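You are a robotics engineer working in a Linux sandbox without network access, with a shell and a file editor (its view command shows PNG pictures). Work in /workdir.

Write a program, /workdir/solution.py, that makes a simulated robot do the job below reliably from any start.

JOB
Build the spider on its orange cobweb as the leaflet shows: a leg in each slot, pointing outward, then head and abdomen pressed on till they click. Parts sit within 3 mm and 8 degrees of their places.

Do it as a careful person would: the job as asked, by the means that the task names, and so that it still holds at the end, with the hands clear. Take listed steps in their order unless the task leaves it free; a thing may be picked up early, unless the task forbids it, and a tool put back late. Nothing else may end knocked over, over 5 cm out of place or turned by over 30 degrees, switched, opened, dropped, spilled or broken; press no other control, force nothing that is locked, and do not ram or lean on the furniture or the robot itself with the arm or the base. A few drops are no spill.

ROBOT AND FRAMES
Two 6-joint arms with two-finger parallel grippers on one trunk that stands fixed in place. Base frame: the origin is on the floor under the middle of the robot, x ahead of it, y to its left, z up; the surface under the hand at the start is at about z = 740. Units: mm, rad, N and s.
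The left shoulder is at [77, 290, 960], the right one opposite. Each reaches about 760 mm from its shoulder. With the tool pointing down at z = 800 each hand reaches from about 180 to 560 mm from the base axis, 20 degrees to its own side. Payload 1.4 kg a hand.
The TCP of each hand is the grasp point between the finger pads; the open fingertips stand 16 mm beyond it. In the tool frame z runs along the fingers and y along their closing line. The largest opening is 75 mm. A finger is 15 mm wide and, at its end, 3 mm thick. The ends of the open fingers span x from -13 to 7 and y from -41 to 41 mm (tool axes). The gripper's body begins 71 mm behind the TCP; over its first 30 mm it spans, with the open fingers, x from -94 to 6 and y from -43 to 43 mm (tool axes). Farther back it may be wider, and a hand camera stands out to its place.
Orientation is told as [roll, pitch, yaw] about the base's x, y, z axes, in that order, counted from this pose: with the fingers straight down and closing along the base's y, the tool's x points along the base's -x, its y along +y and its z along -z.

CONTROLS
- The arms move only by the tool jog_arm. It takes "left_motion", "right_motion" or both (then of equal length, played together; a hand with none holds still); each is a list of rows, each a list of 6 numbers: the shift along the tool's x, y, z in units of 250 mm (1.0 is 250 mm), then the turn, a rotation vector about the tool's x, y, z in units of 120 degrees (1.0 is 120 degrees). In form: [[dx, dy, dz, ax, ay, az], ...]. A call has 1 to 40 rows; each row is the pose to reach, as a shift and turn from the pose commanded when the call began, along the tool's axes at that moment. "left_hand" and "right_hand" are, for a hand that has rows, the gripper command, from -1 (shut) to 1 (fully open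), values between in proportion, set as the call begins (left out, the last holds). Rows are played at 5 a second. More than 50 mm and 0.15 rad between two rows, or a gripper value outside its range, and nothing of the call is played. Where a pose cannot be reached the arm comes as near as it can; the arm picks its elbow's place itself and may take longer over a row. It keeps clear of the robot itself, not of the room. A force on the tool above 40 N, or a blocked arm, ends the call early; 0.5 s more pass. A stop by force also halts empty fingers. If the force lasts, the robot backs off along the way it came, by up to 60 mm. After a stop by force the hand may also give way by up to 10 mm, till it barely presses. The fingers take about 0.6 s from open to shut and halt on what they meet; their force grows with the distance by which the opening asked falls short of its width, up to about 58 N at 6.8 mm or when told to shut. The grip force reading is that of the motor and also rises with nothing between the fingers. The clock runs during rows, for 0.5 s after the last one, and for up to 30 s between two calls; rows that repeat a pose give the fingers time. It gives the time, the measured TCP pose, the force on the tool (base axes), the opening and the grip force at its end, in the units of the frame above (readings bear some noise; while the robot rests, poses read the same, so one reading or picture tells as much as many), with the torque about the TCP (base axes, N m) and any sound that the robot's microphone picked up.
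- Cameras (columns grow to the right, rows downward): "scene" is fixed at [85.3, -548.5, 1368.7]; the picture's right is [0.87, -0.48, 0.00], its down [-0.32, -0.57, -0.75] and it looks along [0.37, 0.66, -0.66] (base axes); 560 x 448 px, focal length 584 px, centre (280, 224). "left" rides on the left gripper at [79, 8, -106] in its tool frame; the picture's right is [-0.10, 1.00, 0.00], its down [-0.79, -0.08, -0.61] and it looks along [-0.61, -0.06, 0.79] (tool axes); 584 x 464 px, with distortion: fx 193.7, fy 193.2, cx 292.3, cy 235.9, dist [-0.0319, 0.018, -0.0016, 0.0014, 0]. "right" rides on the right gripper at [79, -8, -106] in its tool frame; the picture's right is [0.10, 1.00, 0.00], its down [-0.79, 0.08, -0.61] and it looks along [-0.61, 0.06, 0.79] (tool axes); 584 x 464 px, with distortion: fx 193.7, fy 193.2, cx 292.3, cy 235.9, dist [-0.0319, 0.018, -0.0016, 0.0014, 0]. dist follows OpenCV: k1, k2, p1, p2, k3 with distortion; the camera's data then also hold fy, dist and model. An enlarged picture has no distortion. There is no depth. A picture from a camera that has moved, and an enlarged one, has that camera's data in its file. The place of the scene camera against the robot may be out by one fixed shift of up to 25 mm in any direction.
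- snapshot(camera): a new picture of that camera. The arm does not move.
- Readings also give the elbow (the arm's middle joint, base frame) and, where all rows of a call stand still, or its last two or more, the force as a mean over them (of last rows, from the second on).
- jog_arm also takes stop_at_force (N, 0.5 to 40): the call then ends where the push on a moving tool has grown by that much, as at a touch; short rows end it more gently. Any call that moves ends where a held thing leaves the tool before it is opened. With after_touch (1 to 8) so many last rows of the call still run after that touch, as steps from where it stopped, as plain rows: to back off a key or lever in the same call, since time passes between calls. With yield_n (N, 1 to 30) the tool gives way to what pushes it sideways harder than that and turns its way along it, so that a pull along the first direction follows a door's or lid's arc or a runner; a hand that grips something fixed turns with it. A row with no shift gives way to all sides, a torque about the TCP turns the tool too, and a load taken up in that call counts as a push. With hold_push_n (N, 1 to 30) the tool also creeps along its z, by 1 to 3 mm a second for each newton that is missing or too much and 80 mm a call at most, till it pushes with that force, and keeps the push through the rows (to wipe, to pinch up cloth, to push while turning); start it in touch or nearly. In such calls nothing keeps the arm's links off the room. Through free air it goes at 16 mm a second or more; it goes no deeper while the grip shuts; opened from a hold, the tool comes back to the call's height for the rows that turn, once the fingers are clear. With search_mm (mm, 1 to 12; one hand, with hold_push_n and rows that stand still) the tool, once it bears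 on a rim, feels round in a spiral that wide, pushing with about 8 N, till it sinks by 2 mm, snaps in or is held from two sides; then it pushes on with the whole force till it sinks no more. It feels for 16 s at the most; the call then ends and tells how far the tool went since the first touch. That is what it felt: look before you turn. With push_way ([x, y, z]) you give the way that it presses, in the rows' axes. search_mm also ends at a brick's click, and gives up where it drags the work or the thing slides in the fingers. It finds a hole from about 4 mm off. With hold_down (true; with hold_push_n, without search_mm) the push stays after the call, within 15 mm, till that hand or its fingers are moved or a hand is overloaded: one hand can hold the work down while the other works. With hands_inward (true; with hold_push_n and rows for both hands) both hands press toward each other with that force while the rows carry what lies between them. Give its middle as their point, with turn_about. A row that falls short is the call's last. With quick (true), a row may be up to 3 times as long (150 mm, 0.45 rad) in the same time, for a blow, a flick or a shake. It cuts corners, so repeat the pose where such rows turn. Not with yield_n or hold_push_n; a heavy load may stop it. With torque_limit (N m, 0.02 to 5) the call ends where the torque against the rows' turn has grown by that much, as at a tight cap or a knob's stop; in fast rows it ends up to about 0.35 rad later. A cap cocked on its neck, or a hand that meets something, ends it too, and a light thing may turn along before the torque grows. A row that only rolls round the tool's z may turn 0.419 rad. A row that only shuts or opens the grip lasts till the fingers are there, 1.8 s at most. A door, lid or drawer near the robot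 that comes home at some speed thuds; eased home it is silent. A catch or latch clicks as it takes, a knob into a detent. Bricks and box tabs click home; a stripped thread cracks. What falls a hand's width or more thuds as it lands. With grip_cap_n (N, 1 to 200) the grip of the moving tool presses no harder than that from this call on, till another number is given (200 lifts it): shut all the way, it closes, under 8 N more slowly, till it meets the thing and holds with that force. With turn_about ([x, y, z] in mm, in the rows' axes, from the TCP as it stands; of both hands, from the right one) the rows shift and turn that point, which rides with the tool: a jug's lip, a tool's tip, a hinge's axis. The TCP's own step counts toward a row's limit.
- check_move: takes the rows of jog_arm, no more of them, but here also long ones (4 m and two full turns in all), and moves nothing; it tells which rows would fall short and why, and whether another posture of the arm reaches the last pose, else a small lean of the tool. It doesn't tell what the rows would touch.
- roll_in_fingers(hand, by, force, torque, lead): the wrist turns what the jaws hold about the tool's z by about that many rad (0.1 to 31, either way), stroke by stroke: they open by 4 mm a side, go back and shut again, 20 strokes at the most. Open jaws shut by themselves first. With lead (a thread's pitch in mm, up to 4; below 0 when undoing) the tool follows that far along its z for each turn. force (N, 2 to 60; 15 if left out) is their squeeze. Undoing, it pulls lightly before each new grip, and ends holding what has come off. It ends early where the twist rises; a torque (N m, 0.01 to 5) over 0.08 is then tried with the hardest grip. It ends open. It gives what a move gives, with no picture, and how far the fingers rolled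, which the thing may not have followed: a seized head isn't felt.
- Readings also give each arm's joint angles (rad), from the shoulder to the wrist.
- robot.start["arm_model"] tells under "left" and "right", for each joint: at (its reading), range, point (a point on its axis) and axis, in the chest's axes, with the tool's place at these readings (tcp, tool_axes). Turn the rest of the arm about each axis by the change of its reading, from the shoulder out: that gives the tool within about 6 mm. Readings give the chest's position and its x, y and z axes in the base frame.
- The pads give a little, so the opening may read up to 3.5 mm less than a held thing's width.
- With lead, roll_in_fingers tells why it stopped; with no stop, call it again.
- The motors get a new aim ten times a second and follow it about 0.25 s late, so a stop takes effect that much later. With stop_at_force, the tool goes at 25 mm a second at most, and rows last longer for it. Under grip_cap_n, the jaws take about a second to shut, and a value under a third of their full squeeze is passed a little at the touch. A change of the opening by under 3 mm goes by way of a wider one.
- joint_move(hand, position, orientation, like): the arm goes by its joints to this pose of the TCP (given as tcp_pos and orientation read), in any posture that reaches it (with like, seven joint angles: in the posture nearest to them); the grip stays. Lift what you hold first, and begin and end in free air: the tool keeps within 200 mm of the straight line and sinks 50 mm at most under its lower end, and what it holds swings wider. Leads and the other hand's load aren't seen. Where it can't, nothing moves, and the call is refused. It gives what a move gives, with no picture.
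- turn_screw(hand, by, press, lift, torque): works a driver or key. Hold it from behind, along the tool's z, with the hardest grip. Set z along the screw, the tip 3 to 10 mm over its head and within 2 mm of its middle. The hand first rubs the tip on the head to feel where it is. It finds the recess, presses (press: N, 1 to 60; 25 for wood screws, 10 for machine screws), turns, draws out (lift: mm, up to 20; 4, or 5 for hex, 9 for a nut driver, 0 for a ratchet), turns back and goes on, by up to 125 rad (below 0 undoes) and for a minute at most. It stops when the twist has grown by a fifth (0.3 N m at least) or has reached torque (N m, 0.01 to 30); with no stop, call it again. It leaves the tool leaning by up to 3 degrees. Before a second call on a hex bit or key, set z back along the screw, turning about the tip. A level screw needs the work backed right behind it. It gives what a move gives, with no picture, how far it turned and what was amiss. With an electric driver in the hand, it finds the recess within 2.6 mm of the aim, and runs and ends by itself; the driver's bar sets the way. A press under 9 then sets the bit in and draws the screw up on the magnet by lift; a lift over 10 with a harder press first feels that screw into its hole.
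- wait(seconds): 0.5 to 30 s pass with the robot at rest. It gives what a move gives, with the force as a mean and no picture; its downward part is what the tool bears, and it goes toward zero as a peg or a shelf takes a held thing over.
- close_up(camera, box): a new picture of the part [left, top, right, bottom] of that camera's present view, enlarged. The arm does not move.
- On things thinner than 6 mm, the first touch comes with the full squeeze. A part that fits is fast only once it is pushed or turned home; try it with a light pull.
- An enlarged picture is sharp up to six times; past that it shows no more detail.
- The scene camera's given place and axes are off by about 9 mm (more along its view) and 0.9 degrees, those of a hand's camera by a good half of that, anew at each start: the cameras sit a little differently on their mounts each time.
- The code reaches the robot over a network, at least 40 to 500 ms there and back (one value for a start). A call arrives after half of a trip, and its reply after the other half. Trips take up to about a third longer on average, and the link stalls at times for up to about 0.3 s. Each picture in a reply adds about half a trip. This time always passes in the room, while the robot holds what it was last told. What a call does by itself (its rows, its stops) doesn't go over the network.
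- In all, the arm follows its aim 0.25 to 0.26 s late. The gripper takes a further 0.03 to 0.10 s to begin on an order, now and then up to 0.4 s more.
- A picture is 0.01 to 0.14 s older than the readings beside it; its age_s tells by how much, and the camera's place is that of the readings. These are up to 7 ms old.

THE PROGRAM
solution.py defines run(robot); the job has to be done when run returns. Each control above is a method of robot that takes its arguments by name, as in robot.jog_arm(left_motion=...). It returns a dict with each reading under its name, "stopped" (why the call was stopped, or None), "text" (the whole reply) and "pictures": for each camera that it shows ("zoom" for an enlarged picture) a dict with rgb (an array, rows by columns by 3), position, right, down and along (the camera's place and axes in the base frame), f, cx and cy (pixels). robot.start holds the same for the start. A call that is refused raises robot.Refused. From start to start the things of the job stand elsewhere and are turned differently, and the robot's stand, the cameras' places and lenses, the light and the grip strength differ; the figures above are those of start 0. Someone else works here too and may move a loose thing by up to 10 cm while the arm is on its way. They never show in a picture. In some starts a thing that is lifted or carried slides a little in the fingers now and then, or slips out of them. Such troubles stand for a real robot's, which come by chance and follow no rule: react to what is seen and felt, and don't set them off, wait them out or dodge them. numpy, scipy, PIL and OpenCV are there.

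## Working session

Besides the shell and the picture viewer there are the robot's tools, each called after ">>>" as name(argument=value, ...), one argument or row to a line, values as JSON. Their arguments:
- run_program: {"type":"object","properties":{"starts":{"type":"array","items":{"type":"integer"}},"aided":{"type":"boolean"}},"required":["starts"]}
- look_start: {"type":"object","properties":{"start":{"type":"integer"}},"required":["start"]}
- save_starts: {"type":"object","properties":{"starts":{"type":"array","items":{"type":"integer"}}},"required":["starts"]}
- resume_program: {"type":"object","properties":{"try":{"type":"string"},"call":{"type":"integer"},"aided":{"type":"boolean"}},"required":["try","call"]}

Start 0 reads:
time_s: 0.0
left_tcp_pos: [305.5, 137.9, 997.9]
left_orientation: [0.002, -0.005, -0.003]
left_contact_force: [-1.5, 0.0, 0.5]
left_moment: [-0.01, 0.02, 0.0]
left_width: 75.1
left_gripper_force: 0.1
left_joint angles: [0.513, 0.229, 0.0, 1.499, 1.412, 1.574, 0.51]
left_elbow: [130.4, 261.5, 1217.1]
right_tcp_pos: [350.4, -182.0, 957.7]
right_orientation: [0.007, -0.004, 0.004]
right_contact_force: [-0.3, 0.8, 0.5]
right_moment: [0.01, -0.01, 0.02]
right_width: 74.9
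right_gripper_force: 0.0
right_joint angles: [0.339, 0.314, 0.0, 1.548, 1.274, 1.566, 0.333]
right_elbow: [159.9, -267.5, 1211.3]
chest position: [0.0, 0.0, 960.0]
chest axes: [[1.0, -0.0002, 0.0], [0.0002, 1.0, 0.0], [0.0, 0.0, 1.0]]
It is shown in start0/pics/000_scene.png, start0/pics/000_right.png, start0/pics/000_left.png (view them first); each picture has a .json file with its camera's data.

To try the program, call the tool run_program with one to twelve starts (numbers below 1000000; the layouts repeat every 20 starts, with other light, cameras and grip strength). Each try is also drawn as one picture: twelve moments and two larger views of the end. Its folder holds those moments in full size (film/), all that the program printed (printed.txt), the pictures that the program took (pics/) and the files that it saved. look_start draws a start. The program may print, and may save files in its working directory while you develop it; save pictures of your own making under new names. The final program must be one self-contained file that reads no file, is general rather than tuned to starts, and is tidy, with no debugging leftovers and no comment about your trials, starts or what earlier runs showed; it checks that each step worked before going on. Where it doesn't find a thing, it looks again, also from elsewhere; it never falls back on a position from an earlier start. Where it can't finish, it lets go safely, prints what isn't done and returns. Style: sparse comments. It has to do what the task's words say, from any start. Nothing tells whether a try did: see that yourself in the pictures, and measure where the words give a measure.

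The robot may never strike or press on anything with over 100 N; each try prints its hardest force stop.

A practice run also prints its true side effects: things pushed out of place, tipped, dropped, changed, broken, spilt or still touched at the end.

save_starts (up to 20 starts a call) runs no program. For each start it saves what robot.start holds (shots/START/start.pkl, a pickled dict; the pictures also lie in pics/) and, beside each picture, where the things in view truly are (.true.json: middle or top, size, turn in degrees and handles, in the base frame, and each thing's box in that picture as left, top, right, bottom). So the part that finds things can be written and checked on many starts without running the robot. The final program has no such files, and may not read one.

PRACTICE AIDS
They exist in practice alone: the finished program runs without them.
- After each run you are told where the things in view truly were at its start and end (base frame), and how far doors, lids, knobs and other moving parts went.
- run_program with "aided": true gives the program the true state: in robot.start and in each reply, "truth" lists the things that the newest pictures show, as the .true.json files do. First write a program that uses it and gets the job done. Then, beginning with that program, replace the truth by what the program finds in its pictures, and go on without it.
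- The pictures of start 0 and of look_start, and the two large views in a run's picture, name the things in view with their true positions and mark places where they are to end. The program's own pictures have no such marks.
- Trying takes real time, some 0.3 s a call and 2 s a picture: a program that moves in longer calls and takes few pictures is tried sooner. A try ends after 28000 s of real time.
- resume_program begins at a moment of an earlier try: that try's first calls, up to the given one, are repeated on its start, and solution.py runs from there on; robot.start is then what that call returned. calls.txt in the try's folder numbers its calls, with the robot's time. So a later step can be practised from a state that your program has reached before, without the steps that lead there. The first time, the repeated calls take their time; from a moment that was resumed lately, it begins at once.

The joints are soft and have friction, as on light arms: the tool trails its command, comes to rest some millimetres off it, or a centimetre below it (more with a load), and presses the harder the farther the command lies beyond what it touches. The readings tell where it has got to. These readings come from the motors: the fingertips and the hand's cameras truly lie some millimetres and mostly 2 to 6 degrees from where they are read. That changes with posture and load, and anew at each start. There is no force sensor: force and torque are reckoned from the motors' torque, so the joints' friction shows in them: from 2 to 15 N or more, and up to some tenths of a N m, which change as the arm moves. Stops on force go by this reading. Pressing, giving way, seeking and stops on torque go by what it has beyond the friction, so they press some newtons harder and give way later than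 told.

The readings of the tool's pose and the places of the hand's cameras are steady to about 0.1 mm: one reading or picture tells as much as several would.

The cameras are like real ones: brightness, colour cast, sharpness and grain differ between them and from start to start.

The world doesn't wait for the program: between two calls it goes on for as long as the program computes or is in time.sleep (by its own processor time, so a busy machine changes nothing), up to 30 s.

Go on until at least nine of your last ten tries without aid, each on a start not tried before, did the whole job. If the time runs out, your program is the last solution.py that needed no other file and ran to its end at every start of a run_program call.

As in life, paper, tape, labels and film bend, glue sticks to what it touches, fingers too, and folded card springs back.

```bash
cd /workdir; ls -laR . | head -50; nproc; free -g; python3 -c "import cv2, scipy, numpy; print(cv2.__version__, scipy.__version__, numpy.__version__)"; for f in start0/pics/*.json; do echo $f; cat $f; echo; done
```

```text
.:
total 16
drwxr-xr-x  4 agent agent 4096 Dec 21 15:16 .
drwxr-xr-x 22 root  root  4096 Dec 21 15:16 ..
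drwxr-xr-x  2 agent agent 4096 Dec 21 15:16 pics
drwxr-xr-x  3 agent agent 4096 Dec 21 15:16 start0

./pics:
total 8
drwxr-xr-x 2 agent agent 4096 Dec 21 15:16 .
drwxr-xr-x 4 agent agent 4096 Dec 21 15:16 ..

./start0:
total 12
drwxr-xr-x 3 agent agent 4096 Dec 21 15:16 .
drwxr-xr-x 4 agent agent 4096 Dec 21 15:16 ..
drwxr-xr-x 2 agent agent 4096 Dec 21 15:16 pics

./start0/pics:
total 1112
drwxr-xr-x 2 agent agent   4096 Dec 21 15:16 .
drwxr-xr-x 3 agent agent   4096 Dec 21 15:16 ..
-rw-r--r-- 1 agent agent    274 Jan  1  1970 000_left.json
-rw-r--r-- 1 agent agent 343484 Jan  1  1970 000_left.png
-rw-r--r-- 1 agent agent    273 Jan  1  1970 000_right.json
-rw-r--r-- 1 agent agent 382009 Jan  1  1970 000_right.png
-rw-r--r-- 1 agent agent    196 Jan  1  1970 000_scene.json
-rw-r--r-- 1 agent agent 385451 Jan  1  1970 000_scene.png
2
               total        used        free      shared  buff/cache   available
Mem:               3           0           3           0           0           3
Swap:              0           0           0
4.12.0 1.16.1 2.3.5
start0/pics/000_left.json
{"position": [224.8, 145.8, 1103.7], "right": [0.1015, 0.9949, 0.0004], "down": [0.784, -0.0803, 0.6155], "along": [0.6124, -0.0621, -0.7881], "f": 193.7, "cx": 292.3, "cy": 235.9, "fy": 193.2, "dist": [-0.0319, 0.018, -0.0016, 0.0014, 0], "model": "radial", "age_s": 0.034}
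start0/pics/000_right.json
{"position": [270.6, -190.7, 1063.4], "right": [-0.1013, 0.9948, 0.0048], "down": [0.7847, 0.077, 0.6151], "along": [0.6116, 0.0661, -0.7884], "f": 193.7, "cx": 292.3, "cy": 235.9, "fy": 193.2, "dist": [-0.0319, 0.018, -0.0016, 0.0014, 0], "model": "radial", "age_s": 0.02}
start0/pics/000_scene.json
{"position": [85.3, -548.5, 1368.7], "right": [0.8746, -0.4848, 0.0], "down": [-0.3182, -0.5741, -0.7545], "along": [0.3657, 0.6599, -0.6563], "f": 584.1, "cx": 280.0, "cy": 224.0, "age_s": 0.077}
```

View /workdir/start0/pics/000_scene.png

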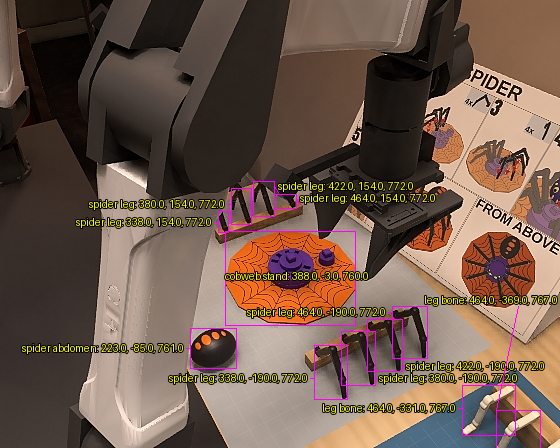

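View /workdir/start0/pics/000_right.png

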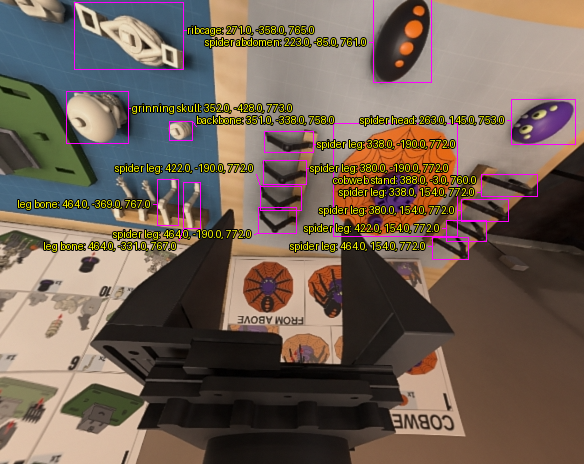

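View /workdir/start0/pics/000_left.png

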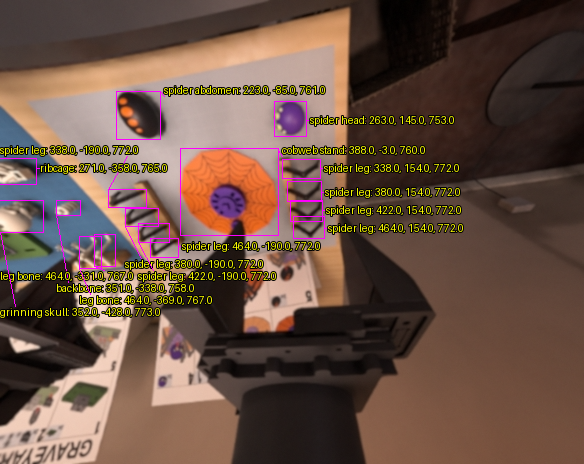

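>>> save_starts(
  starts=[0,1,2,3,4,5,6,7,8,9,10,11,12,13,14,15,16,17,18,19],
)

```text
shots/0: start.pkl, pics/000_scene.true.json, pics/000_right.true.json, pics/000_left.true.json
shots/1: start.pkl, pics/000_scene.true.json, pics/000_right.true.json, pics/000_left.true.json
shots/2: start.pkl, pics/000_scene.true.json, pics/000_right.true.json, pics/000_left.true.json
shots/3: start.pkl, pics/000_scene.true.json, pics/000_right.true.json, pics/000_left.true.json
shots/4: start.pkl, pics/000_scene.true.json, pics/000_right.true.json, pics/000_left.true.json
shots/5: start.pkl, pics/000_scene.true.json, pics/000_right.true.json, pics/000_left.true.json
shots/6: start.pkl, pics/000_scene.true.json, pics/000_right.true.json, pics/000_left.true.json
shots/7: start.pkl, pics/000_scene.true.json, pics/000_right.true.json, pics/000_left.true.json
shots/8: start.pkl, pics/000_scene.true.json, pics/000_right.true.json, pics/000_left.true.json
shots/9: start.pkl, pics/000_scene.true.json, pics/000_right.true.json, pics/000_left.true.json
shots/10: start.pkl, pics/000_scene.true.json, pics/000_right.true.json, pics/000_left.true.json
shots/11: start.pkl, pics/000_scene.true.json, pics/000_right.true.json, pics/000_left.true.json
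shots/12: start.pkl, pics/000_scene.true.json, pics/000_right.true.json, pics/000_left.true.json
shots/13: start.pkl, pics/000_scene.true.json, pics/000_right.true.json, pics/000_left.true.json
shots/14: start.pkl, pics/000_scene.true.json, pics/000_right.true.json, pics/000_left.true.json
shots/15: start.pkl, pics/000_scene.true.json, pics/000_right.true.json, pics/000_left.true.json
shots/16: start.pkl, pics/000_scene.true.json, pics/000_right.true.json, pics/000_left.true.json
shots/17: start.pkl, pics/000_scene.true.json, pics/000_right.true.json, pics/000_left.true.json
shots/18: start.pkl, pics/000_scene.true.json, pics/000_right.true.json, pics/000_left.true.json
shots/19: start.pkl, pics/000_scene.true.json, pics/000_right.true.json, pics/000_left.true.json
```

>>> look_start(
  start=1,
)

```text
time_s: 0.0
left_tcp_pos: [312.0, 116.9, 988.7]
left_orientation: [-0.005, 0.002, -0.005]
left_contact_force: [-0.7, 0.1, -0.1]
left_moment: [-0.01, -0.02, -0.03]
left_width: 75.1
left_gripper_force: 0.2
left_joint angles: [0.552, 0.293, 0.0, 1.454, 1.395, 1.566, 0.548]
left_elbow: [144.3, 247.4, 1211.7]
right_tcp_pos: [293.3, -159.3, 1003.4]
right_orientation: [0.007, -0.002, 0.003]
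right_contact_force: [-0.6, 0.2, 0.0]
right_moment: [-0.01, 0.0, -0.02]
right_width: 75.2
right_gripper_force: 0.1
right_joint angles: [0.468, 0.148, 0.0, 1.574, 1.415, 1.566, 0.464]
right_elbow: [114.4, -273.1, 1223.1]
chest position: [0.1, -0.1, 960.0]
chest axes: [[1.0, -0.0002, 0.0], [0.0002, 1.0, 0.0], [0.0, 0.0, 1.0]]
pictures: runs/002_start1/pics/000_scene.png, runs/002_start1/pics/000_right.png, runs/002_start1/pics/000_left.png
```

```bash
cd /workdir; ls shots/0 shots/0/pics; cat shots/0/pics/000_scene.true.json; echo; cat shots/0/pics/000_left.true.json | head -c 3000; python3 -c "
import pickle
s=pickle.load(open('shots/0/start.pkl','rb'))
for k,v in s.items():
    if k=='pictures':
        for c,p in v.items(): print(c,{a:(b if a!='rgb' else b.shape) for a,b in p.items()})
    else: print(k,':',v)
"
```

```text
shots/0:
pics
start.pkl

shots/0/pics:
000_left.json
000_left.png
000_left.true.json
000_right.json
000_right.png
000_right.true.json
000_scene.json
000_scene.png
000_scene.true.json
{"time_s": 0.0, "things": [{"name": "cobweb stand", "centre": [388.0, -3.0, 760.0], "size": [194.0, 194.0, 41.0], "yaw": -93.0, "tilt": 0, "foot_top_z": [740.0, 781.0], "box": [225, 231, 355, 325]}, {"name": "spider leg", "centre": [338.0, 154.0, 772.0], "size": [70.0, 8.0, 64.0], "yaw": 90.0, "tilt": 0, "foot_top_z": [740.0, 805.0], "box": [218, 211, 228, 232]}, {"name": "spider leg", "centre": [380.0, 154.0, 772.0], "size": [70.0, 8.0, 64.0], "yaw": 90.0, "tilt": 0, "foot_top_z": [740.0, 805.0], "box": [231, 188, 251, 224]}, {"name": "spider leg", "centre": [422.0, 154.0, 772.0], "size": [70.0, 8.0, 64.0], "yaw": 90.0, "tilt": 0, "foot_top_z": [740.0, 805.0], "box": [253, 181, 274, 216]}, {"name": "spider leg", "centre": [464.0, 154.0, 772.0], "size": [70.0, 8.0, 64.0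], "yaw": 90.0, "tilt": 0, "foot_top_z": [740.0, 805.0], "box": [274, 194, 296, 208]}, {"name": "spider leg", "centre": [338.0, -190.0, 772.0], "size": [70.0, 8.0, 64.0], "yaw": -90.0, "tilt": 0, "foot_top_z": [740.0, 805.0], "box": [314, 345, 347, 399]}, {"name": "spider leg", "centre": [380.0, -190.0, 772.0], "size": [70.0, 8.0, 64.0], "yaw": -90.0, "tilt": 0, "foot_top_z": [740.0, 805.0], "box": [341, 331, 375, 385]}, {"name": "spider leg", "centre": [422.0, -190.0, 772.0], "size": [70.0, 8.0, 64.0], "yaw": -90.0, "tilt": 0, "foot_top_z": [740.0, 805.0], "box": [367, 319, 402, 371]}, {"name": "spider leg", "centre": [464.0, -190.0, 772.0], "size": [70.0, 8.0, 64.0], "yaw": -90.0, "tilt": 0, "foot_top_z": [740.0, 805.0], "box": [392, 306, 427, 358]}, {"name": "spider head", "centre": [263.0, 145.0, 753.0], "size": [47.0, 47.0, 27.0], "yaw": 0.0, "tilt": 0, "foot_top_z": [740.0, 767.0]}, {"name": "spider abdomen", "centre": [223.0, -85.0, 761.0], "size": [50.0, 62.0, 42.0], "yaw": 91.0, "tilt": 0, "foot_top_z": [740.0, 782.0], "box": [190, 328, 236, 368]}, {"name": "backbone", "centre": [351.0, -338.0, 758.0], "size": [20.0, 20.0, 36.0], "yaw": -70.0, "tilt": 0, "foot_top_z": [740.0, 776.0]}, {"name": "leg bone", "centre": [464.0, -331.0, 767.0], "size": [64.0, 8.0, 54.0], "yaw": 180.0, "tilt": 0, "foot_top_z": [740.0, 794.0], "box": [462, 385, 515, 435]}, {"name": "ribcage", "centre": [271.0, -358.0, 765.0], "size": [83.0, 33.0, 51.0], "yaw": -98.0, "tilt": 0, "foot_top_z": [740.0, 791.0]}, {"name": "leg bone", "centre": [464.0, -369.0, 767.0], "size": [64.0, 8.0, 54.0], "yaw": 180.0, "tilt": 0, "foot_top_z": [740.0, 794.0], "box": [496, 410, 540, 448]}, {"name": "grinning skull", "centre": [352.0, -428.0, 773.0], "size": [40.0, 52.0, 66.0], "yaw": -105.0, "tilt": 0, "foot_top_z":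 [740.0, 806.0]}]}
{"time_s": 0.0, "things": [{"name": "cobweb stand", "centre": [388.0, -3.0, 760.0], "size": [194.0, 194.0, 41.0], "yaw": -93.0, "tilt": 0, "foot_top_z": [740.0, 781.0], "box": [180, 148, 278, 235]}, {"name": "spider leg", "centre": [338.0, 154.0, 772.0], "size": [70.0, 8.0, 64.0], "yaw": 90.0, "tilt": 0, "foot_top_z": [740.0, 805.0], "box": [282, 159, 320, 178]}, {"name": "spider leg", "centre": [380.0, 154.0, 772.0], "size": [70.0, 8.0, 64.0], "yaw": 90.0, "tilt": 0, "foot_top_z": [740.0, 805.0], "box": [287, 181, 321, 201]}, {"name": "spider leg", "centre": [422.0, 154.0, 772.0], "size": [70.0, 8.0, 64.0], "yaw": 90.0, "tilt": 0, "foot_top_z": [740.0, 805.0], "box": [290, 200, 322, 221]}, {"name": "spider leg", "centre": [464.0, 154.0, 772.0], "size": [70.0, 8.0, 64.0], "yaw": 90.0, "tilt": 0, "foot_top_z": [740.0, 805.0], "box": [293, 216, 324, 238]}, {"name": "spider leg", "centre": [338.0, -190.0, 772.0], "size": [70.0, 8.0, 64.0], "yaw": -90.0, "tilt": 0, "foot_top_z": [740.0, 805.0], "box": [108, 189, 146, 207]}, {"name": "spider leg", "centre": [380.0, -190.0, 772.0], "size": [70.0, 8.0, 64.0], "yaw": -90.0, "tilt": 0, "foot_top_z": [740.0, 805.0], "box": [125, 208, 158, 226]}, {"name": "spider leg", "centre": [422.0, -190.0, 772.0], "size": [70.0, 8.0, 64.0], "yaw": -90.0, "tilt": 0, "foot_top_z": [740.0, 805.0], "box": [138, 223, 169, 242]}, {"name": "spider leg", "centre": [464.0, -190.0, 772.0], "size": [70.0, 8.0, 64.0], "yaw": -90.0, "tilt": 0, "foot_top_z": [740.0, 805.0], "box": [150, 238, 178, 257]}, {"name": "spider head", "centre": [263.0, 145.0, 753.0], "size": [47.0, 47.0, 27.0], "yaw": 0.0, "tilt": 0, "foot_top_z": [740.0, 767.0], "box": [274, 101, 306, 136]}, {"name": "spider abdomen", "centre": [223.0, -85.0, 761.0], "size": [50.0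, 62.0, 42.0], "yaw": 91.0, "tilt": 0, "foot_top_z": [740.0, 782.0], "box": [116, 91, 160, 139]}, {"name": "backbone", "centre": [351.0, -338.0, 758.0], "size": [20.0, 20.0, 36.0], "yaw": -70.0, "tilt": 0, "foot_top_z": [740.0, 776.0], "box": [56, 200, 80, 215]}, {"name": "leg bone", "centre": [464.0, -331.0, 767.0], "size": [64.0, 8.0, 54.0], "yaw": 180.0, "tilt": 0, "foot_top_z": [740.0, 794.0], "box": [94, 234, 115, 266]}, {"name": "ribcage", "centre": [271.0, -358.0, 765.0], "size": [83.0, 33.0, 51.0], "yaw": -98.0, "tilt": 0, "foot_top_z": [740.0, 791.0], "box": [-18, 158, 36, 184]}, {"name": "leg bone", "centre": [464.0, -369.0, 767.0], "size": [64.0, 8.0, 54.0], "yaw": 180.0, "tilt": 0, "foot_top_z": [740.0, 794.0], "box": [79, 236, 101, 268]}, {"name": "grinning skull", "centre": [352.0, -428.0, 773.0], "size": [40.0, 52.0, 66.0], "yaw": -105.0, "tilt": 0, "foot_top_z": [740.0, 806.0], "box": [-12, 200, 43, 232]}]}stopped : None
text : time_s: 0.0
left_tcp_pos: [305.5, 137.9, 997.9]
left_orientation: [0.002, -0.005, -0.003]
left_contact_force: [-1.5, 0.0, 0.5]
left_moment: [-0.01, 0.02, 0.0]
left_width: 75.1
left_gripper_force: 0.1
left_joint angles: [0.513, 0.229, 0.0, 1.499, 1.412, 1.574, 0.51]
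left_elbow: [130.4, 261.5, 1217.1]
right_tcp_pos: [350.4, -182.0, 957.7]
right_orientation: [0.007, -0.004, 0.004]
right_contact_force: [-0.3, 0.8, 0.5]
right_moment: [0.01, -0.01, 0.02]
right_width: 74.9
right_gripper_force: 0.0
right_joint angles: [0.339, 0.314, 0.0, 1.548, 1.274, 1.566, 0.333]
right_elbow: [159.9, -267.5, 1211.3]
chest position: [0.0, 0.0, 960.0]
chest axes: [[1.0, -0.0002, 0.0], [0.0002, 1.0, 0.0], [0.0, 0.0, 1.0]]
time_s : 0.0
left_tcp_pos : [305.5, 137.9, 997.9]
left_orientation : [0.002, -0.005, -0.003]
left_contact_force : [-1.5, 0.0, 0.5]
left_moment : [-0.01, 0.02, 0.0]
left_width : 75.1
left_gripper_force : 0.1
left_joint angles : [0.513, 0.229, 0.0, 1.499, 1.412, 1.574, 0.51]
left_elbow : [130.4, 261.5, 1217.1]
right_tcp_pos : [350.4, -182.0, 957.7]
right_orientation : [0.007, -0.004, 0.004]
right_contact_force : [-0.3, 0.8, 0.5]
right_moment : [0.01, -0.01, 0.02]
right_width : 74.9
right_gripper_force : 0.0
right_joint angles : [0.339, 0.314, 0.0, 1.548, 1.274, 1.566, 0.333]
right_elbow : [159.9, -267.5, 1211.3]
chest position : [0.0, 0.0, 960.0]
chest axes : [[1.0, -0.0002, 0.0], [0.0002, 1.0, 0.0], [0.0, 0.0, 1.0]]
scene {'position': array([  85.3, -548.5, 1368.7]), 'right': array([ 0.8746, -0.4848,  0.    ]), 'down': array([-0.3182, -0.5741, -0.7545]), 'along': array([ 0.3657,  0.6599, -0.6563]), 'f': 584.1, 'cx': 280.0, 'cy': 224.0, 'age_s': 0.077, 'rgb': (448, 560, 3)}
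right {'position': array([ 270.6, -190.7, 1063.4]), 'right': array([-0.1013,  0.9948,  0.0048]), 'down': array([0.7847, 0.077 , 0.6151]), 'along': array([ 0.6116,  0.0661, -0.7884]), 'f': 193.7, 'cx': 292.3, 'cy': 235.9, 'fy': 193.2, 'dist': array([-0.0319,  0.018 , -0.0016,  0.0014,  0.    ]), 'model': 'radial', 'age_s': 0.02, 'rgb': (464, 584, 3)}
left {'position': array([ 224.8,  145.8, 1103.7]), 'right': array([1.015e-01, 9.949e-01, 4.000e-04]), 'down': array([ 0.784 , -0.0803,  0.6155]), 'along': array([ 0.6124, -0.0621, -0.7881]), 'f': 193.7, 'cx': 292.3, 'cy': 235.9, 'fy': 193.2, 'dist': array([-0.0319,  0.018 , -0.0016,  0.0014,  0.    ]), 'model': 'radial', 'age_s': 0.034, 'rgb': (464, 584, 3)}
arm_model : {'left': {'at': [0.51278, 0.22794, 0.0, 1.49889, 1.41162, 1.57411, 0.50911], 'range': [[-2.58309, 3.01942], [-1.53589, 2.05949], [0.0, 0.0], [0.03491, 3.05433], [-1.53589, 1.53589], [0.03491, 3.10669], [-2.05949, 2.05949]], 'point': [[60.0, 300.0, -40.9], [77.4, 290.2, 0.0], [77.4, 290.2, 0.0], [129.4, 260.9, 257.2], [348.4, 137.6, 278.4], [383.0, 118.2, 204.5], [348.8, 137.6, 169.1]], 'axis': [[0.0, 0.0, -1.0], [0.4905, 0.8714, 0.0], [0.0, 0.0, 0.0], [0.4905, 0.8714, 0.0], [0.4905, 0.8714, 0.0], [0.8714, -0.4905, 0.0031], [-0.0044, -0.0014, 1.0]], 'slides': [False, False, False, False, False, False, False], 'tcp': [305.4, 137.9, 37.9], 'tool_axes': [[-1.0, 0.0037, -0.0044], [0.0036, 1.0, 0.0014], [0.0044, 0.0014, -1.0]]}, 'right': {'at': [0.33772, 0.31468, 0.0, 1.54741, 1.27444, 1.56591, 0.33336], 'range': [[-2.58309, 3.01942], [-1.53589, 2.05949], [0.0, 0.0], [0.03491, 3.05433], [-1.53589, 1.53589], [0.03491, 3.10669], [-2.05949, 2.05949]], 'point': [[60.0, -300.0, -40.9], [78.9, -293.3, 0.0], [78.9, -293.3, 0.0], [156.0, -266.3, 251.0], [393.7, -182.8, 238.1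], [431.3, -169.6, 164.3], [394.1, -182.5, 128.8]], 'axis': [[0.0, 0.0, 1.0], [-0.3314, 0.9435, 0.0], [0.0, 0.0, 0.0], [-0.3314, 0.9435, 0.0], [-0.3314, 0.9435, 0.0], [-0.9435, -0.3314, -0.005], [0.0031, 0.0063, -1.0]], 'slides': [False, False, False, False, False, False, False], 'tcp': [350.5, -181.8, -2.3], 'tool_axes': [[-1.0, -0.0044, -0.0031], [-0.0044, 1.0, 0.0063], [0.0031, 0.0063, -1.0]]}}
```

View /workdir/runs/002_start1/pics/000_scene.png

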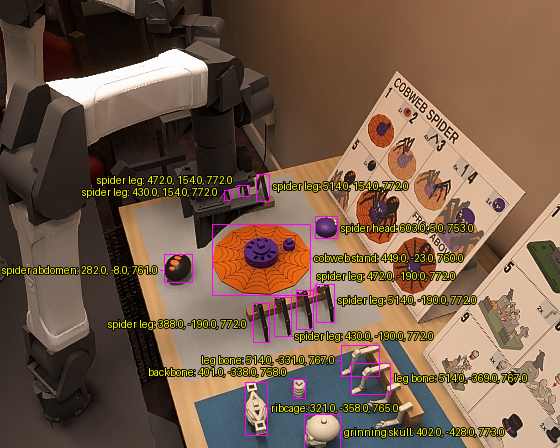

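```bash
cd /workdir; cat > tab.py <<'E'
import json,pickle,glob,numpy as np,cv2
for s in range(20):
    th={}
    for c in ['scene','left','right']:
        for t in json.load(open(f'shots/{s}/pics/000_{c}.true.json'))['things']:
            th[(t['name'],tuple(t['centre']))]=t
    st=pickle.load(open(f'shots/{s}/start.pkl','rb'))
    print('---',s,st['left_tcp_pos'],st['right_tcp_pos'],st['chest position'],st['pictures']['scene']['position'],st['pictures']['left']['f'],st['pictures']['right']['f'])
    legs=[(k[1][:2],t['yaw']) for k,t in th.items() if k[0]=='spider leg']
    print('   legs',sorted(legs,key=lambda a:(a[0][1],a[0][0])))
    for k,t in th.items():
        if k[0]!='spider leg' and ('spider' in k[0] or 'cobweb' in k[0]): print('  ',k,t['size'],t['yaw'])
    print('   other',[(k[0],k[1][:2]) for k in th if 'spider' not in k[0] and 'cobweb' not in k[0]])
ims=[pickle.load(open(f'shots/{s}/start.pkl','rb'))['pictures'] for s in range(20)]
for c in ['scene','left','right']:
  for k in range(2):
    rows=[np.hstack([ims[k*10+r*4+i][c]['rgb'] if r*4+i<10 else 0*ims[0][c]['rgb'] for i in range(4)]) for r in range(3)]
    cv2.imwrite(f'pics/m_{c}{k}.png',np.vstack(rows)[...,::-1])
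E
python3 tab.py
```

```text
--- 0 [305.5, 137.9, 997.9] [350.4, -182.0, 957.7] [0.0, 0.0, 960.0] [  85.3 -548.5 1368.7] 193.7 193.7
   legs [((338.0, -190.0), -90.0), ((380.0, -190.0), -90.0), ((422.0, -190.0), -90.0), ((464.0, -190.0), -90.0), ((338.0, 154.0), 90.0), ((380.0, 154.0), 90.0), ((422.0, 154.0), 90.0), ((464.0, 154.0), 90.0)]
   ('cobweb stand', (388.0, -3.0, 760.0)) [194.0, 194.0, 41.0] -93.0
   ('spider head', (263.0, 145.0, 753.0)) [47.0, 47.0, 27.0] 0.0
   ('spider abdomen', (223.0, -85.0, 761.0)) [50.0, 62.0, 42.0] 91.0
   other [('backbone', (351.0, -338.0)), ('leg bone', (464.0, -331.0)), ('ribcage', (271.0, -358.0)), ('leg bone', (464.0, -369.0)), ('grinning skull', (352.0, -428.0))]
--- 1 [312.0, 116.9, 988.7] [293.3, -159.3, 1003.4] [0.1, -0.1, 960.0] [ 158.7 -832.2 1626. ] 193.7 193.7
   legs [((388.0, -190.0), -90.0), ((430.0, -190.0), -90.0), ((472.0, -190.0), -90.0), ((514.0, -190.0), -90.0), ((388.0, 154.0), 90.0), ((430.0, 154.0), 90.0), ((472.0, 154.0), 90.0), ((514.0, 154.0), 90.0)]
   ('cobweb stand', (449.0, -23.0, 760.0)) [194.0, 194.0, 41.0] -85.0
   ('spider head', (603.0, 5.0, 753.0)) [47.0, 47.0, 27.0] 117.0
   ('spider abdomen', (282.0, -8.0, 761.0)) [50.0, 62.0, 42.0] 138.0
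   other [('ribcage', (321.0, -358.0)), ('backbone', (401.0, -338.0)), ('leg bone', (514.0, -331.0)), ('grinning skull', (402.0, -428.0)), ('leg bone', (514.0, -369.0))]
--- 2 [316.5, 106.8, 957.9] [306.7, -132.5, 957.4] [0.1, -0.1, 960.0] [ 250.5 -722.7 1140.1] 193.7 193.7
   legs [((338.0, -190.0), -90.0), ((380.0, -190.0), -90.0), ((422.0, -190.0), -90.0), ((464.0, -190.0), -90.0), ((338.0, 154.0), 90.0), ((380.0, 154.0), 90.0), ((422.0, 154.0), 90.0), ((464.0, 154.0), 90.0)]
   ('cobweb stand', (380.0, -22.0, 760.0)) [194.0, 194.0, 41.0] -92.0
   ('spider head', (217.0, -222.0, 753.0)) [47.0, 47.0, 27.0] 11.0
   ('spider abdomen', (552.0, -10.0, 761.0)) [50.0, 62.0, 42.0] 122.0
   other [('backbone', (351.0, -338.0)), ('ribcage', (271.0, -358.0)), ('leg bone', (464.0, -331.0)), ('leg bone', (464.0, -369.0)), ('grinning skull', (352.0, -428.0))]
--- 3 [267.0, 450.2, 986.1] [307.7, -130.5, 997.6] [0.1, -0.0, 960.0] [ 286.9  228.1 1713.8] 193.7 193.7
   legs [((388.0, -190.0), -90.0), ((430.0, -190.0), -90.0), ((472.0, -190.0), -90.0), ((514.0, -190.0), -90.0), ((388.0, 154.0), 90.0), ((430.0, 154.0), 90.0), ((472.0, 154.0), 90.0), ((514.0, 154.0), 90.0)]
   ('cobweb stand', (519.0, -20.0, 760.0)) [194.0, 194.0, 41.0] 89.0
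   ('spider head', (306.0, 127.0, 753.0)) [47.0, 47.0, 27.0] -130.0
   ('spider abdomen', (312.0, -52.0, 761.0)) [50.0, 62.0, 42.0] -46.0
   other [('ribcage', (321.0, -358.0)), ('backbone', (401.0, -338.0)), ('leg bone', (514.0, -331.0)), ('grinning skull', (402.0, -428.0)), ('leg bone', (514.0, -369.0))]
--- 4 [270.3, 450.9, 956.1] [249.1, -470.9, 1014.8] [-0.1, -0.0, 960.0] [  71.3 -460.9 1630. ] 193.7 193.7
   legs [((438.0, -190.0), -90.0), ((480.0, -190.0), -90.0), ((522.0, -190.0), -90.0), ((564.0, -190.0), -90.0), ((438.0, 154.0), 90.0), ((480.0, 154.0), 90.0), ((522.0, 154.0), 90.0), ((564.0, 154.0), 90.0)]
   ('cobweb stand', (519.0, -22.0, 760.0)) [194.0, 194.0, 41.0] -86.0
   ('spider head', (373.0, 24.0, 753.0)) [47.0, 47.0, 27.0] -95.0
   ('spider abdomen', (352.0, -88.0, 761.0)) [50.0, 62.0, 42.0] -47.0
   other [('pelvis', (366.0, -458.0)), ('ribcage', (371.0, -358.0)), ('grinning skull', (452.0, -428.0)), ('backbone', (451.0, -338.0)), ('graveyard plinth', (501.0, -593.0))]
--- 5 [238.5, 485.5, 1014.8] [322.5, -90.0, 958.9] [-0.0, -0.0, 959.9] [ 213.9  173.2 1692. ] 193.7 193.7
   legs [((388.0, -90.0), -90.0), ((430.0, -90.0), -90.0), ((472.0, -90.0), -90.0), ((514.0, -90.0), -90.0), ((388.0, 254.0), 90.0), ((430.0, 254.0), 90.0), ((472.0, 254.0), 90.0), ((514.0, 254.0), 90.0)]
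   ('cobweb stand', (423.0, 80.0, 760.0)) [194.0, 194.0, 41.0] 87.0
   ('spider head', (293.0, 250.0, 753.0)) [47.0, 47.0, 27.0] -29.0
   ('spider abdomen', (301.0, -103.0, 761.0)) [50.0, 62.0, 42.0] -32.0
   other [('ribcage', (321.0, -258.0)), ('backbone', (401.0, -238.0)), ('leg bone', (514.0, -231.0)), ('grinning skull', (402.0, -328.0)), ('leg bone', (514.0, -269.0))]
--- 6 [259.1, 465.2, 957.4] [263.4, -461.2, 1014.4] [0.0, -0.0, 960.0] [ 243.3 -617.5 1577.6] 193.7 193.7
   legs [((438.0, -190.0), -90.0), ((480.0, -190.0), -90.0), ((522.0, -190.0), -90.0), ((564.0, -190.0), -90.0), ((438.0, 154.0), 90.0), ((480.0, 154.0), 90.0), ((522.0, 154.0), 90.0), ((564.0, 154.0), 90.0)]
   ('cobweb stand', (502.0, -20.0, 760.0)) [194.0, 194.0, 41.0] -87.0
   ('spider head', (336.0, -21.0, 753.0)) [47.0, 47.0, 27.0] -61.0
   ('spider abdomen', (357.0, 156.0, 761.0)) [50.0, 62.0, 42.0] -131.0
   other [('pelvis', (366.0, -458.0)), ('ribcage', (371.0, -358.0)), ('grinning skull', (452.0, -428.0)), ('backbone', (451.0, -338.0)), ('graveyard plinth', (501.0, -593.0))]
--- 7 [269.6, 448.4, 957.5] [337.7, -204.4, 958.5] [-0.1, -0.0, 960.0] [ 173.9  500.2 1598. ] 193.7 193.7
   legs [((438.0, -190.0), -90.0), ((480.0, -190.0), -90.0), ((522.0, -190.0), -90.0), ((564.0, -190.0), -90.0), ((438.0, 154.0), 90.0), ((480.0, 154.0), 90.0), ((522.0, 154.0), 90.0), ((564.0, 154.0), 90.0)]
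   ('cobweb stand', (525.0, -34.0, 760.0)) [194.0, 194.0, 41.0] 91.0
   ('spider head', (315.0, 35.0, 753.0)) [47.0, 47.0, 27.0] 124.0
   ('spider abdomen', (329.0, -79.0, 761.0)) [50.0, 62.0, 42.0] -38.0
   other [('ribcage', (371.0, -358.0)), ('backbone', (451.0, -338.0)), ('grinning skull', (452.0, -428.0)), ('leg bone', (564.0, -331.0)), ('pelvis', (366.0, -458.0))]
--- 8 [250.4, 473.9, 991.2] [271.6, -451.1, 957.5] [-0.0, 0.0, 960.0] [ 246.  -627.4 1566.1] 193.7 193.7
   legs [((438.0, -140.0), -90.0), ((480.0, -140.0), -90.0), ((522.0, -140.0), -90.0), ((564.0, -140.0), -90.0), ((438.0, 204.0), 90.0), ((480.0, 204.0), 90.0), ((522.0, 204.0), 90.0), ((564.0, 204.0), 90.0)]
   ('cobweb stand', (550.0, 30.0, 760.0)) [194.0, 194.0, 41.0] 1.0
   ('spider head', (329.0, -214.0, 753.0)) [47.0, 47.0, 27.0] 174.0
   ('spider abdomen', (378.0, 30.0, 761.0)) [50.0, 62.0, 42.0] 116.0
   other [('pelvis', (366.0, -408.0)), ('ribcage', (371.0, -308.0)), ('grinning skull', (452.0, -378.0)), ('backbone', (451.0, -288.0)), ('graveyard plinth', (501.0, -543.0))]
--- 9 [268.5, 455.3, 956.9] [317.5, -534.4, 958.1] [0.0, 0.0, 960.0] [-154.1 -758.2 1070.6] 193.7 193.7
   legs [((438.0, -190.0), -90.0), ((480.0, -190.0), -90.0), ((522.0, -190.0), -90.0), ((564.0, -190.0), -90.0), ((438.0, 154.0), 90.0), ((480.0, 154.0), 90.0), ((522.0, 154.0), 90.0), ((564.0, 154.0), 90.0)]
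   ('cobweb stand', (490.0, -26.0, 760.0)) [194.0, 194.0, 41.0] -86.0
   ('spider head', (332.0, 80.0, 753.0)) [47.0, 47.0, 27.0] -114.0
   ('spider abdomen', (320.0, -13.0, 761.0)) [50.0, 62.0, 42.0] -134.0
   other [('pelvis', (366.0, -458.0)), ('grinning skull', (452.0, -428.0)), ('ribcage', (371.0, -358.0)), ('graveyard plinth', (501.0, -593.0)), ('backbone', (451.0, -338.0))]
--- 10 [272.8, 442.3, 1001.2] [305.4, -546.1, 958.1] [0.1, -0.0, 959.9] [-480.9  850.3 1987.2] 193.7 193.7
   legs [((438.0, -190.0), -90.0), ((480.0, -190.0), -90.0), ((522.0, -190.0), -90.0), ((564.0, -190.0), -90.0), ((438.0, 154.0), 90.0), ((480.0, 154.0), 90.0), ((522.0, 154.0), 90.0), ((564.0, 154.0), 90.0)]
   ('cobweb stand', (527.0, -19.0, 760.0)) [194.0, 194.0, 41.0] 13.0
   ('spider head', (350.0, -29.0, 753.0)) [47.0, 47.0, 27.0] -42.0
   ('spider abdomen', (348.0, -205.0, 761.0)) [50.0, 62.0, 42.0] 21.0
   other [('pelvis', (366.0, -458.0)), ('grinning skull', (452.0, -428.0)), ('ribcage', (371.0, -358.0)), ('graveyard plinth', (501.0, -593.0)), ('backbone', (451.0, -338.0))]
--- 11 [256.6, 471.8, 957.4] [355.9, -171.1, 957.9] [-0.0, 0.3, 960.0] [ 330.5 -382.  1551.9] 193.7 193.7
   legs [((438.0, -140.0), -90.0), ((480.0, -140.0), -90.0), ((522.0, -140.0), -90.0), ((564.0, -140.0), -90.0), ((438.0, 204.0), 90.0), ((480.0, 204.0), 90.0), ((522.0, 204.0), 90.0), ((564.0, 204.0), 90.0)]
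   ('cobweb stand', (490.0, 49.0, 760.0)) [194.0, 194.0, 41.0] -92.0
   ('spider head', (332.0, 225.0, 753.0)) [47.0, 47.0, 27.0] 127.0
   ('spider abdomen', (313.0, -113.0, 761.0)) [50.0, 62.0, 42.0] -118.0
   other [('ribcage', (371.0, -308.0)), ('backbone', (451.0, -288.0)), ('grinning skull', (452.0, -378.0)), ('leg bone', (564.0, -281.0)), ('pelvis', (366.0, -408.0))]
--- 12 [320.4, 96.9, 957.6] [308.6, -127.5, 957.5] [-0.0, -0.1, 960.1] [ 179.1  617.3 1342.7] 193.7 193.7
   legs [((288.0, -140.0), -90.0), ((330.0, -140.0), -90.0), ((372.0, -140.0), -90.0), ((414.0, -140.0), -90.0), ((288.0, 204.0), 90.0), ((330.0, 204.0), 90.0), ((372.0, 204.0), 90.0), ((414.0, 204.0), 90.0)]
   ('cobweb stand', (370.0, 23.0, 760.0)) [194.0, 194.0, 41.0] -91.0
   ('spider head', (481.0, 189.0, 753.0)) [47.0, 47.0, 27.0] -124.0
   ('spider abdomen', (498.0, -206.0, 761.0)) [50.0, 62.0, 42.0] -17.0
   other [('backbone', (301.0, -288.0)), ('leg bone', (414.0, -281.0)), ('ribcage', (221.0, -308.0)), ('leg bone', (414.0, -319.0)), ('grinning skull', (302.0, -378.0))]
--- 13 [276.4, 445.2, 958.2] [246.2, -482.2, 957.8] [-0.1, -0.1, 960.0] [ 311.4  582.9 1622.4] 193.7 193.7
   legs [((438.0, -190.0), -90.0), ((480.0, -190.0), -90.0), ((522.0, -190.0), -90.0), ((564.0, -190.0), -90.0), ((438.0, 154.0), 90.0), ((480.0, 154.0), 90.0), ((522.0, 154.0), 90.0), ((564.0, 154.0), 90.0)]
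   ('cobweb stand', (481.0, -24.0, 760.0)) [194.0, 194.0, 41.0] -97.0
   ('spider head', (316.0, 47.0, 753.0)) [47.0, 47.0, 27.0] 72.0
   ('spider abdomen', (366.0, -187.0, 761.0)) [50.0, 62.0, 42.0] -110.0
   other [('pelvis', (366.0, -458.0)), ('ribcage', (371.0, -358.0)), ('grinning skull', (452.0, -428.0)), ('backbone', (451.0, -338.0)), ('graveyard plinth', (501.0, -593.0))]
--- 14 [253.2, 472.0, 1010.4] [268.6, -453.1, 991.3] [0.0, -0.1, 959.9] [ 225.6 -581.1 1591.6] 193.7 193.7
   legs [((438.0, -140.0), -90.0), ((480.0, -140.0), -90.0), ((522.0, -140.0), -90.0), ((564.0, -140.0), -90.0), ((438.0, 204.0), 90.0), ((480.0, 204.0), 90.0), ((522.0, 204.0), 90.0), ((564.0, 204.0), 90.0)]
   ('cobweb stand', (501.0, 50.0, 760.0)) [194.0, 194.0, 41.0] -89.0
   ('spider head', (363.0, 136.0, 753.0)) [47.0, 47.0, 27.0] -90.0
   ('spider abdomen', (319.0, -60.0, 761.0)) [50.0, 62.0, 42.0] -101.0
   other [('pelvis', (366.0, -408.0)), ('ribcage', (371.0, -308.0)), ('grinning skull', (452.0, -378.0)), ('backbone', (451.0, -288.0)), ('graveyard plinth', (501.0, -543.0))]
--- 15 [267.8, 455.6, 977.8] [255.8, -472.3, 957.5] [0.0, 0.1, 960.1] [   2.8  293.1 1661. ] 193.7 193.7
   legs [((438.0, -190.0), -90.0), ((480.0, -190.0), -90.0), ((522.0, -190.0), -90.0), ((564.0, -190.0), -90.0), ((438.0, 154.0), 90.0), ((480.0, 154.0), 90.0), ((522.0, 154.0), 90.0), ((564.0, 154.0), 90.0)]
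   ('cobweb stand', (476.0, -7.0, 760.0)) [194.0, 194.0, 41.0] -87.0
   ('spider head', (291.0, 86.0, 753.0)) [47.0, 47.0, 27.0] 9.0
   ('spider abdomen', (318.0, -40.0, 761.0)) [50.0, 62.0, 42.0] 169.0
   other [('pelvis', (366.0, -458.0)), ('ribcage', (371.0, -358.0)), ('grinning skull', (452.0, -428.0)), ('backbone', (451.0, -338.0)), ('graveyard plinth', (501.0, -593.0))]
--- 16 [254.7, 464.2, 1006.3] [319.3, -98.7, 958.8] [0.2, -0.2, 960.1] [  76.5  462.3 1585.2] 193.7 193.7
   legs [((388.0, -140.0), -90.0), ((430.0, -140.0), -90.0), ((472.0, -140.0), -90.0), ((514.0, -140.0), -90.0), ((388.0, 204.0), 90.0), ((430.0, 204.0), 90.0), ((472.0, 204.0), 90.0), ((514.0, 204.0), 90.0)]
   ('cobweb stand', (526.0, 36.0, 760.0)) [194.0, 194.0, 41.0] 10.0
   ('spider head', (342.0, 85.0, 753.0)) [47.0, 47.0, 27.0] 58.0
   ('spider abdomen', (283.0, -119.0, 761.0)) [50.0, 62.0, 42.0] 1.0
   other [('ribcage', (321.0, -308.0)), ('backbone', (401.0, -288.0)), ('leg bone', (514.0, -281.0)), ('grinning skull', (402.0, -378.0)), ('leg bone', (514.0, -319.0))]
--- 17 [272.5, 441.8, 956.2] [358.0, -167.6, 957.9] [-0.0, 0.1, 960.0] [ 154.6  235.9 1716.7] 193.7 193.7
   legs [((338.0, -190.0), -90.0), ((380.0, -190.0), -90.0), ((422.0, -190.0), -90.0), ((464.0, -190.0), -90.0), ((338.0, 154.0), 90.0), ((380.0, 154.0), 90.0), ((422.0, 154.0), 90.0), ((464.0, 154.0), 90.0)]
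   ('cobweb stand', (388.0, 0.0, 760.0)) [194.0, 194.0, 41.0] -90.0
   ('spider head', (232.0, 93.0, 753.0)) [47.0, 47.0, 27.0] -40.0
   ('spider abdomen', (525.0, -197.0, 761.0)) [50.0, 62.0, 42.0] 156.0
   other [('backbone', (351.0, -338.0)), ('leg bone', (464.0, -331.0)), ('ribcage', (271.0, -358.0)), ('leg bone', (464.0, -369.0)), ('grinning skull', (352.0, -428.0))]
--- 18 [358.0, 168.7, 958.9] [318.6, -103.9, 958.6] [0.1, 0.0, 960.0] [  82.8 -584.4 1223.7] 193.7 193.7
   legs [((338.0, -140.0), -90.0), ((380.0, -140.0), -90.0), ((422.0, -140.0), -90.0), ((464.0, -140.0), -90.0), ((338.0, 204.0), 90.0), ((380.0, 204.0), 90.0), ((422.0, 204.0), 90.0), ((464.0, 204.0), 90.0)]
   ('cobweb stand', (444.0, 23.0, 760.0)) [194.0, 194.0, 41.0] -101.0
   ('spider head', (257.0, -135.0, 753.0)) [47.0, 47.0, 27.0] 89.0
   ('spider abdomen', (276.0, -4.0, 761.0)) [50.0, 62.0, 42.0] -135.0
   other [('backbone', (351.0, -288.0)), ('ribcage', (271.0, -308.0)), ('leg bone', (464.0, -281.0)), ('leg bone', (464.0, -319.0)), ('grinning skull', (352.0, -378.0))]
--- 19 [258.8, 461.0, 1007.5] [296.1, -154.8, 1003.6] [0.0, 0.1, 960.2] [-148.7 -657.6 2148.1] 193.7 193.7
   legs [((388.0, -140.0), -90.0), ((430.0, -140.0), -90.0), ((472.0, -140.0), -90.0), ((514.0, -140.0), -90.0), ((388.0, 204.0), 90.0), ((430.0, 204.0), 90.0), ((472.0, 204.0), 90.0), ((514.0, 204.0), 90.0)]
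   ('cobweb stand', (453.0, 34.0, 760.0)) [194.0, 194.0, 41.0] -93.0
   ('spider head', (259.0, 57.0, 753.0)) [47.0, 47.0, 27.0] -28.0
   ('spider abdomen', (319.0, -181.0, 761.0)) [50.0, 62.0, 42.0] -54.0
   other [('ribcage', (321.0, -308.0)), ('backbone', (401.0, -288.0)), ('grinning skull', (402.0, -378.0)), ('leg bone', (514.0, -281.0)), ('leg bone', (514.0, -319.0))]
```

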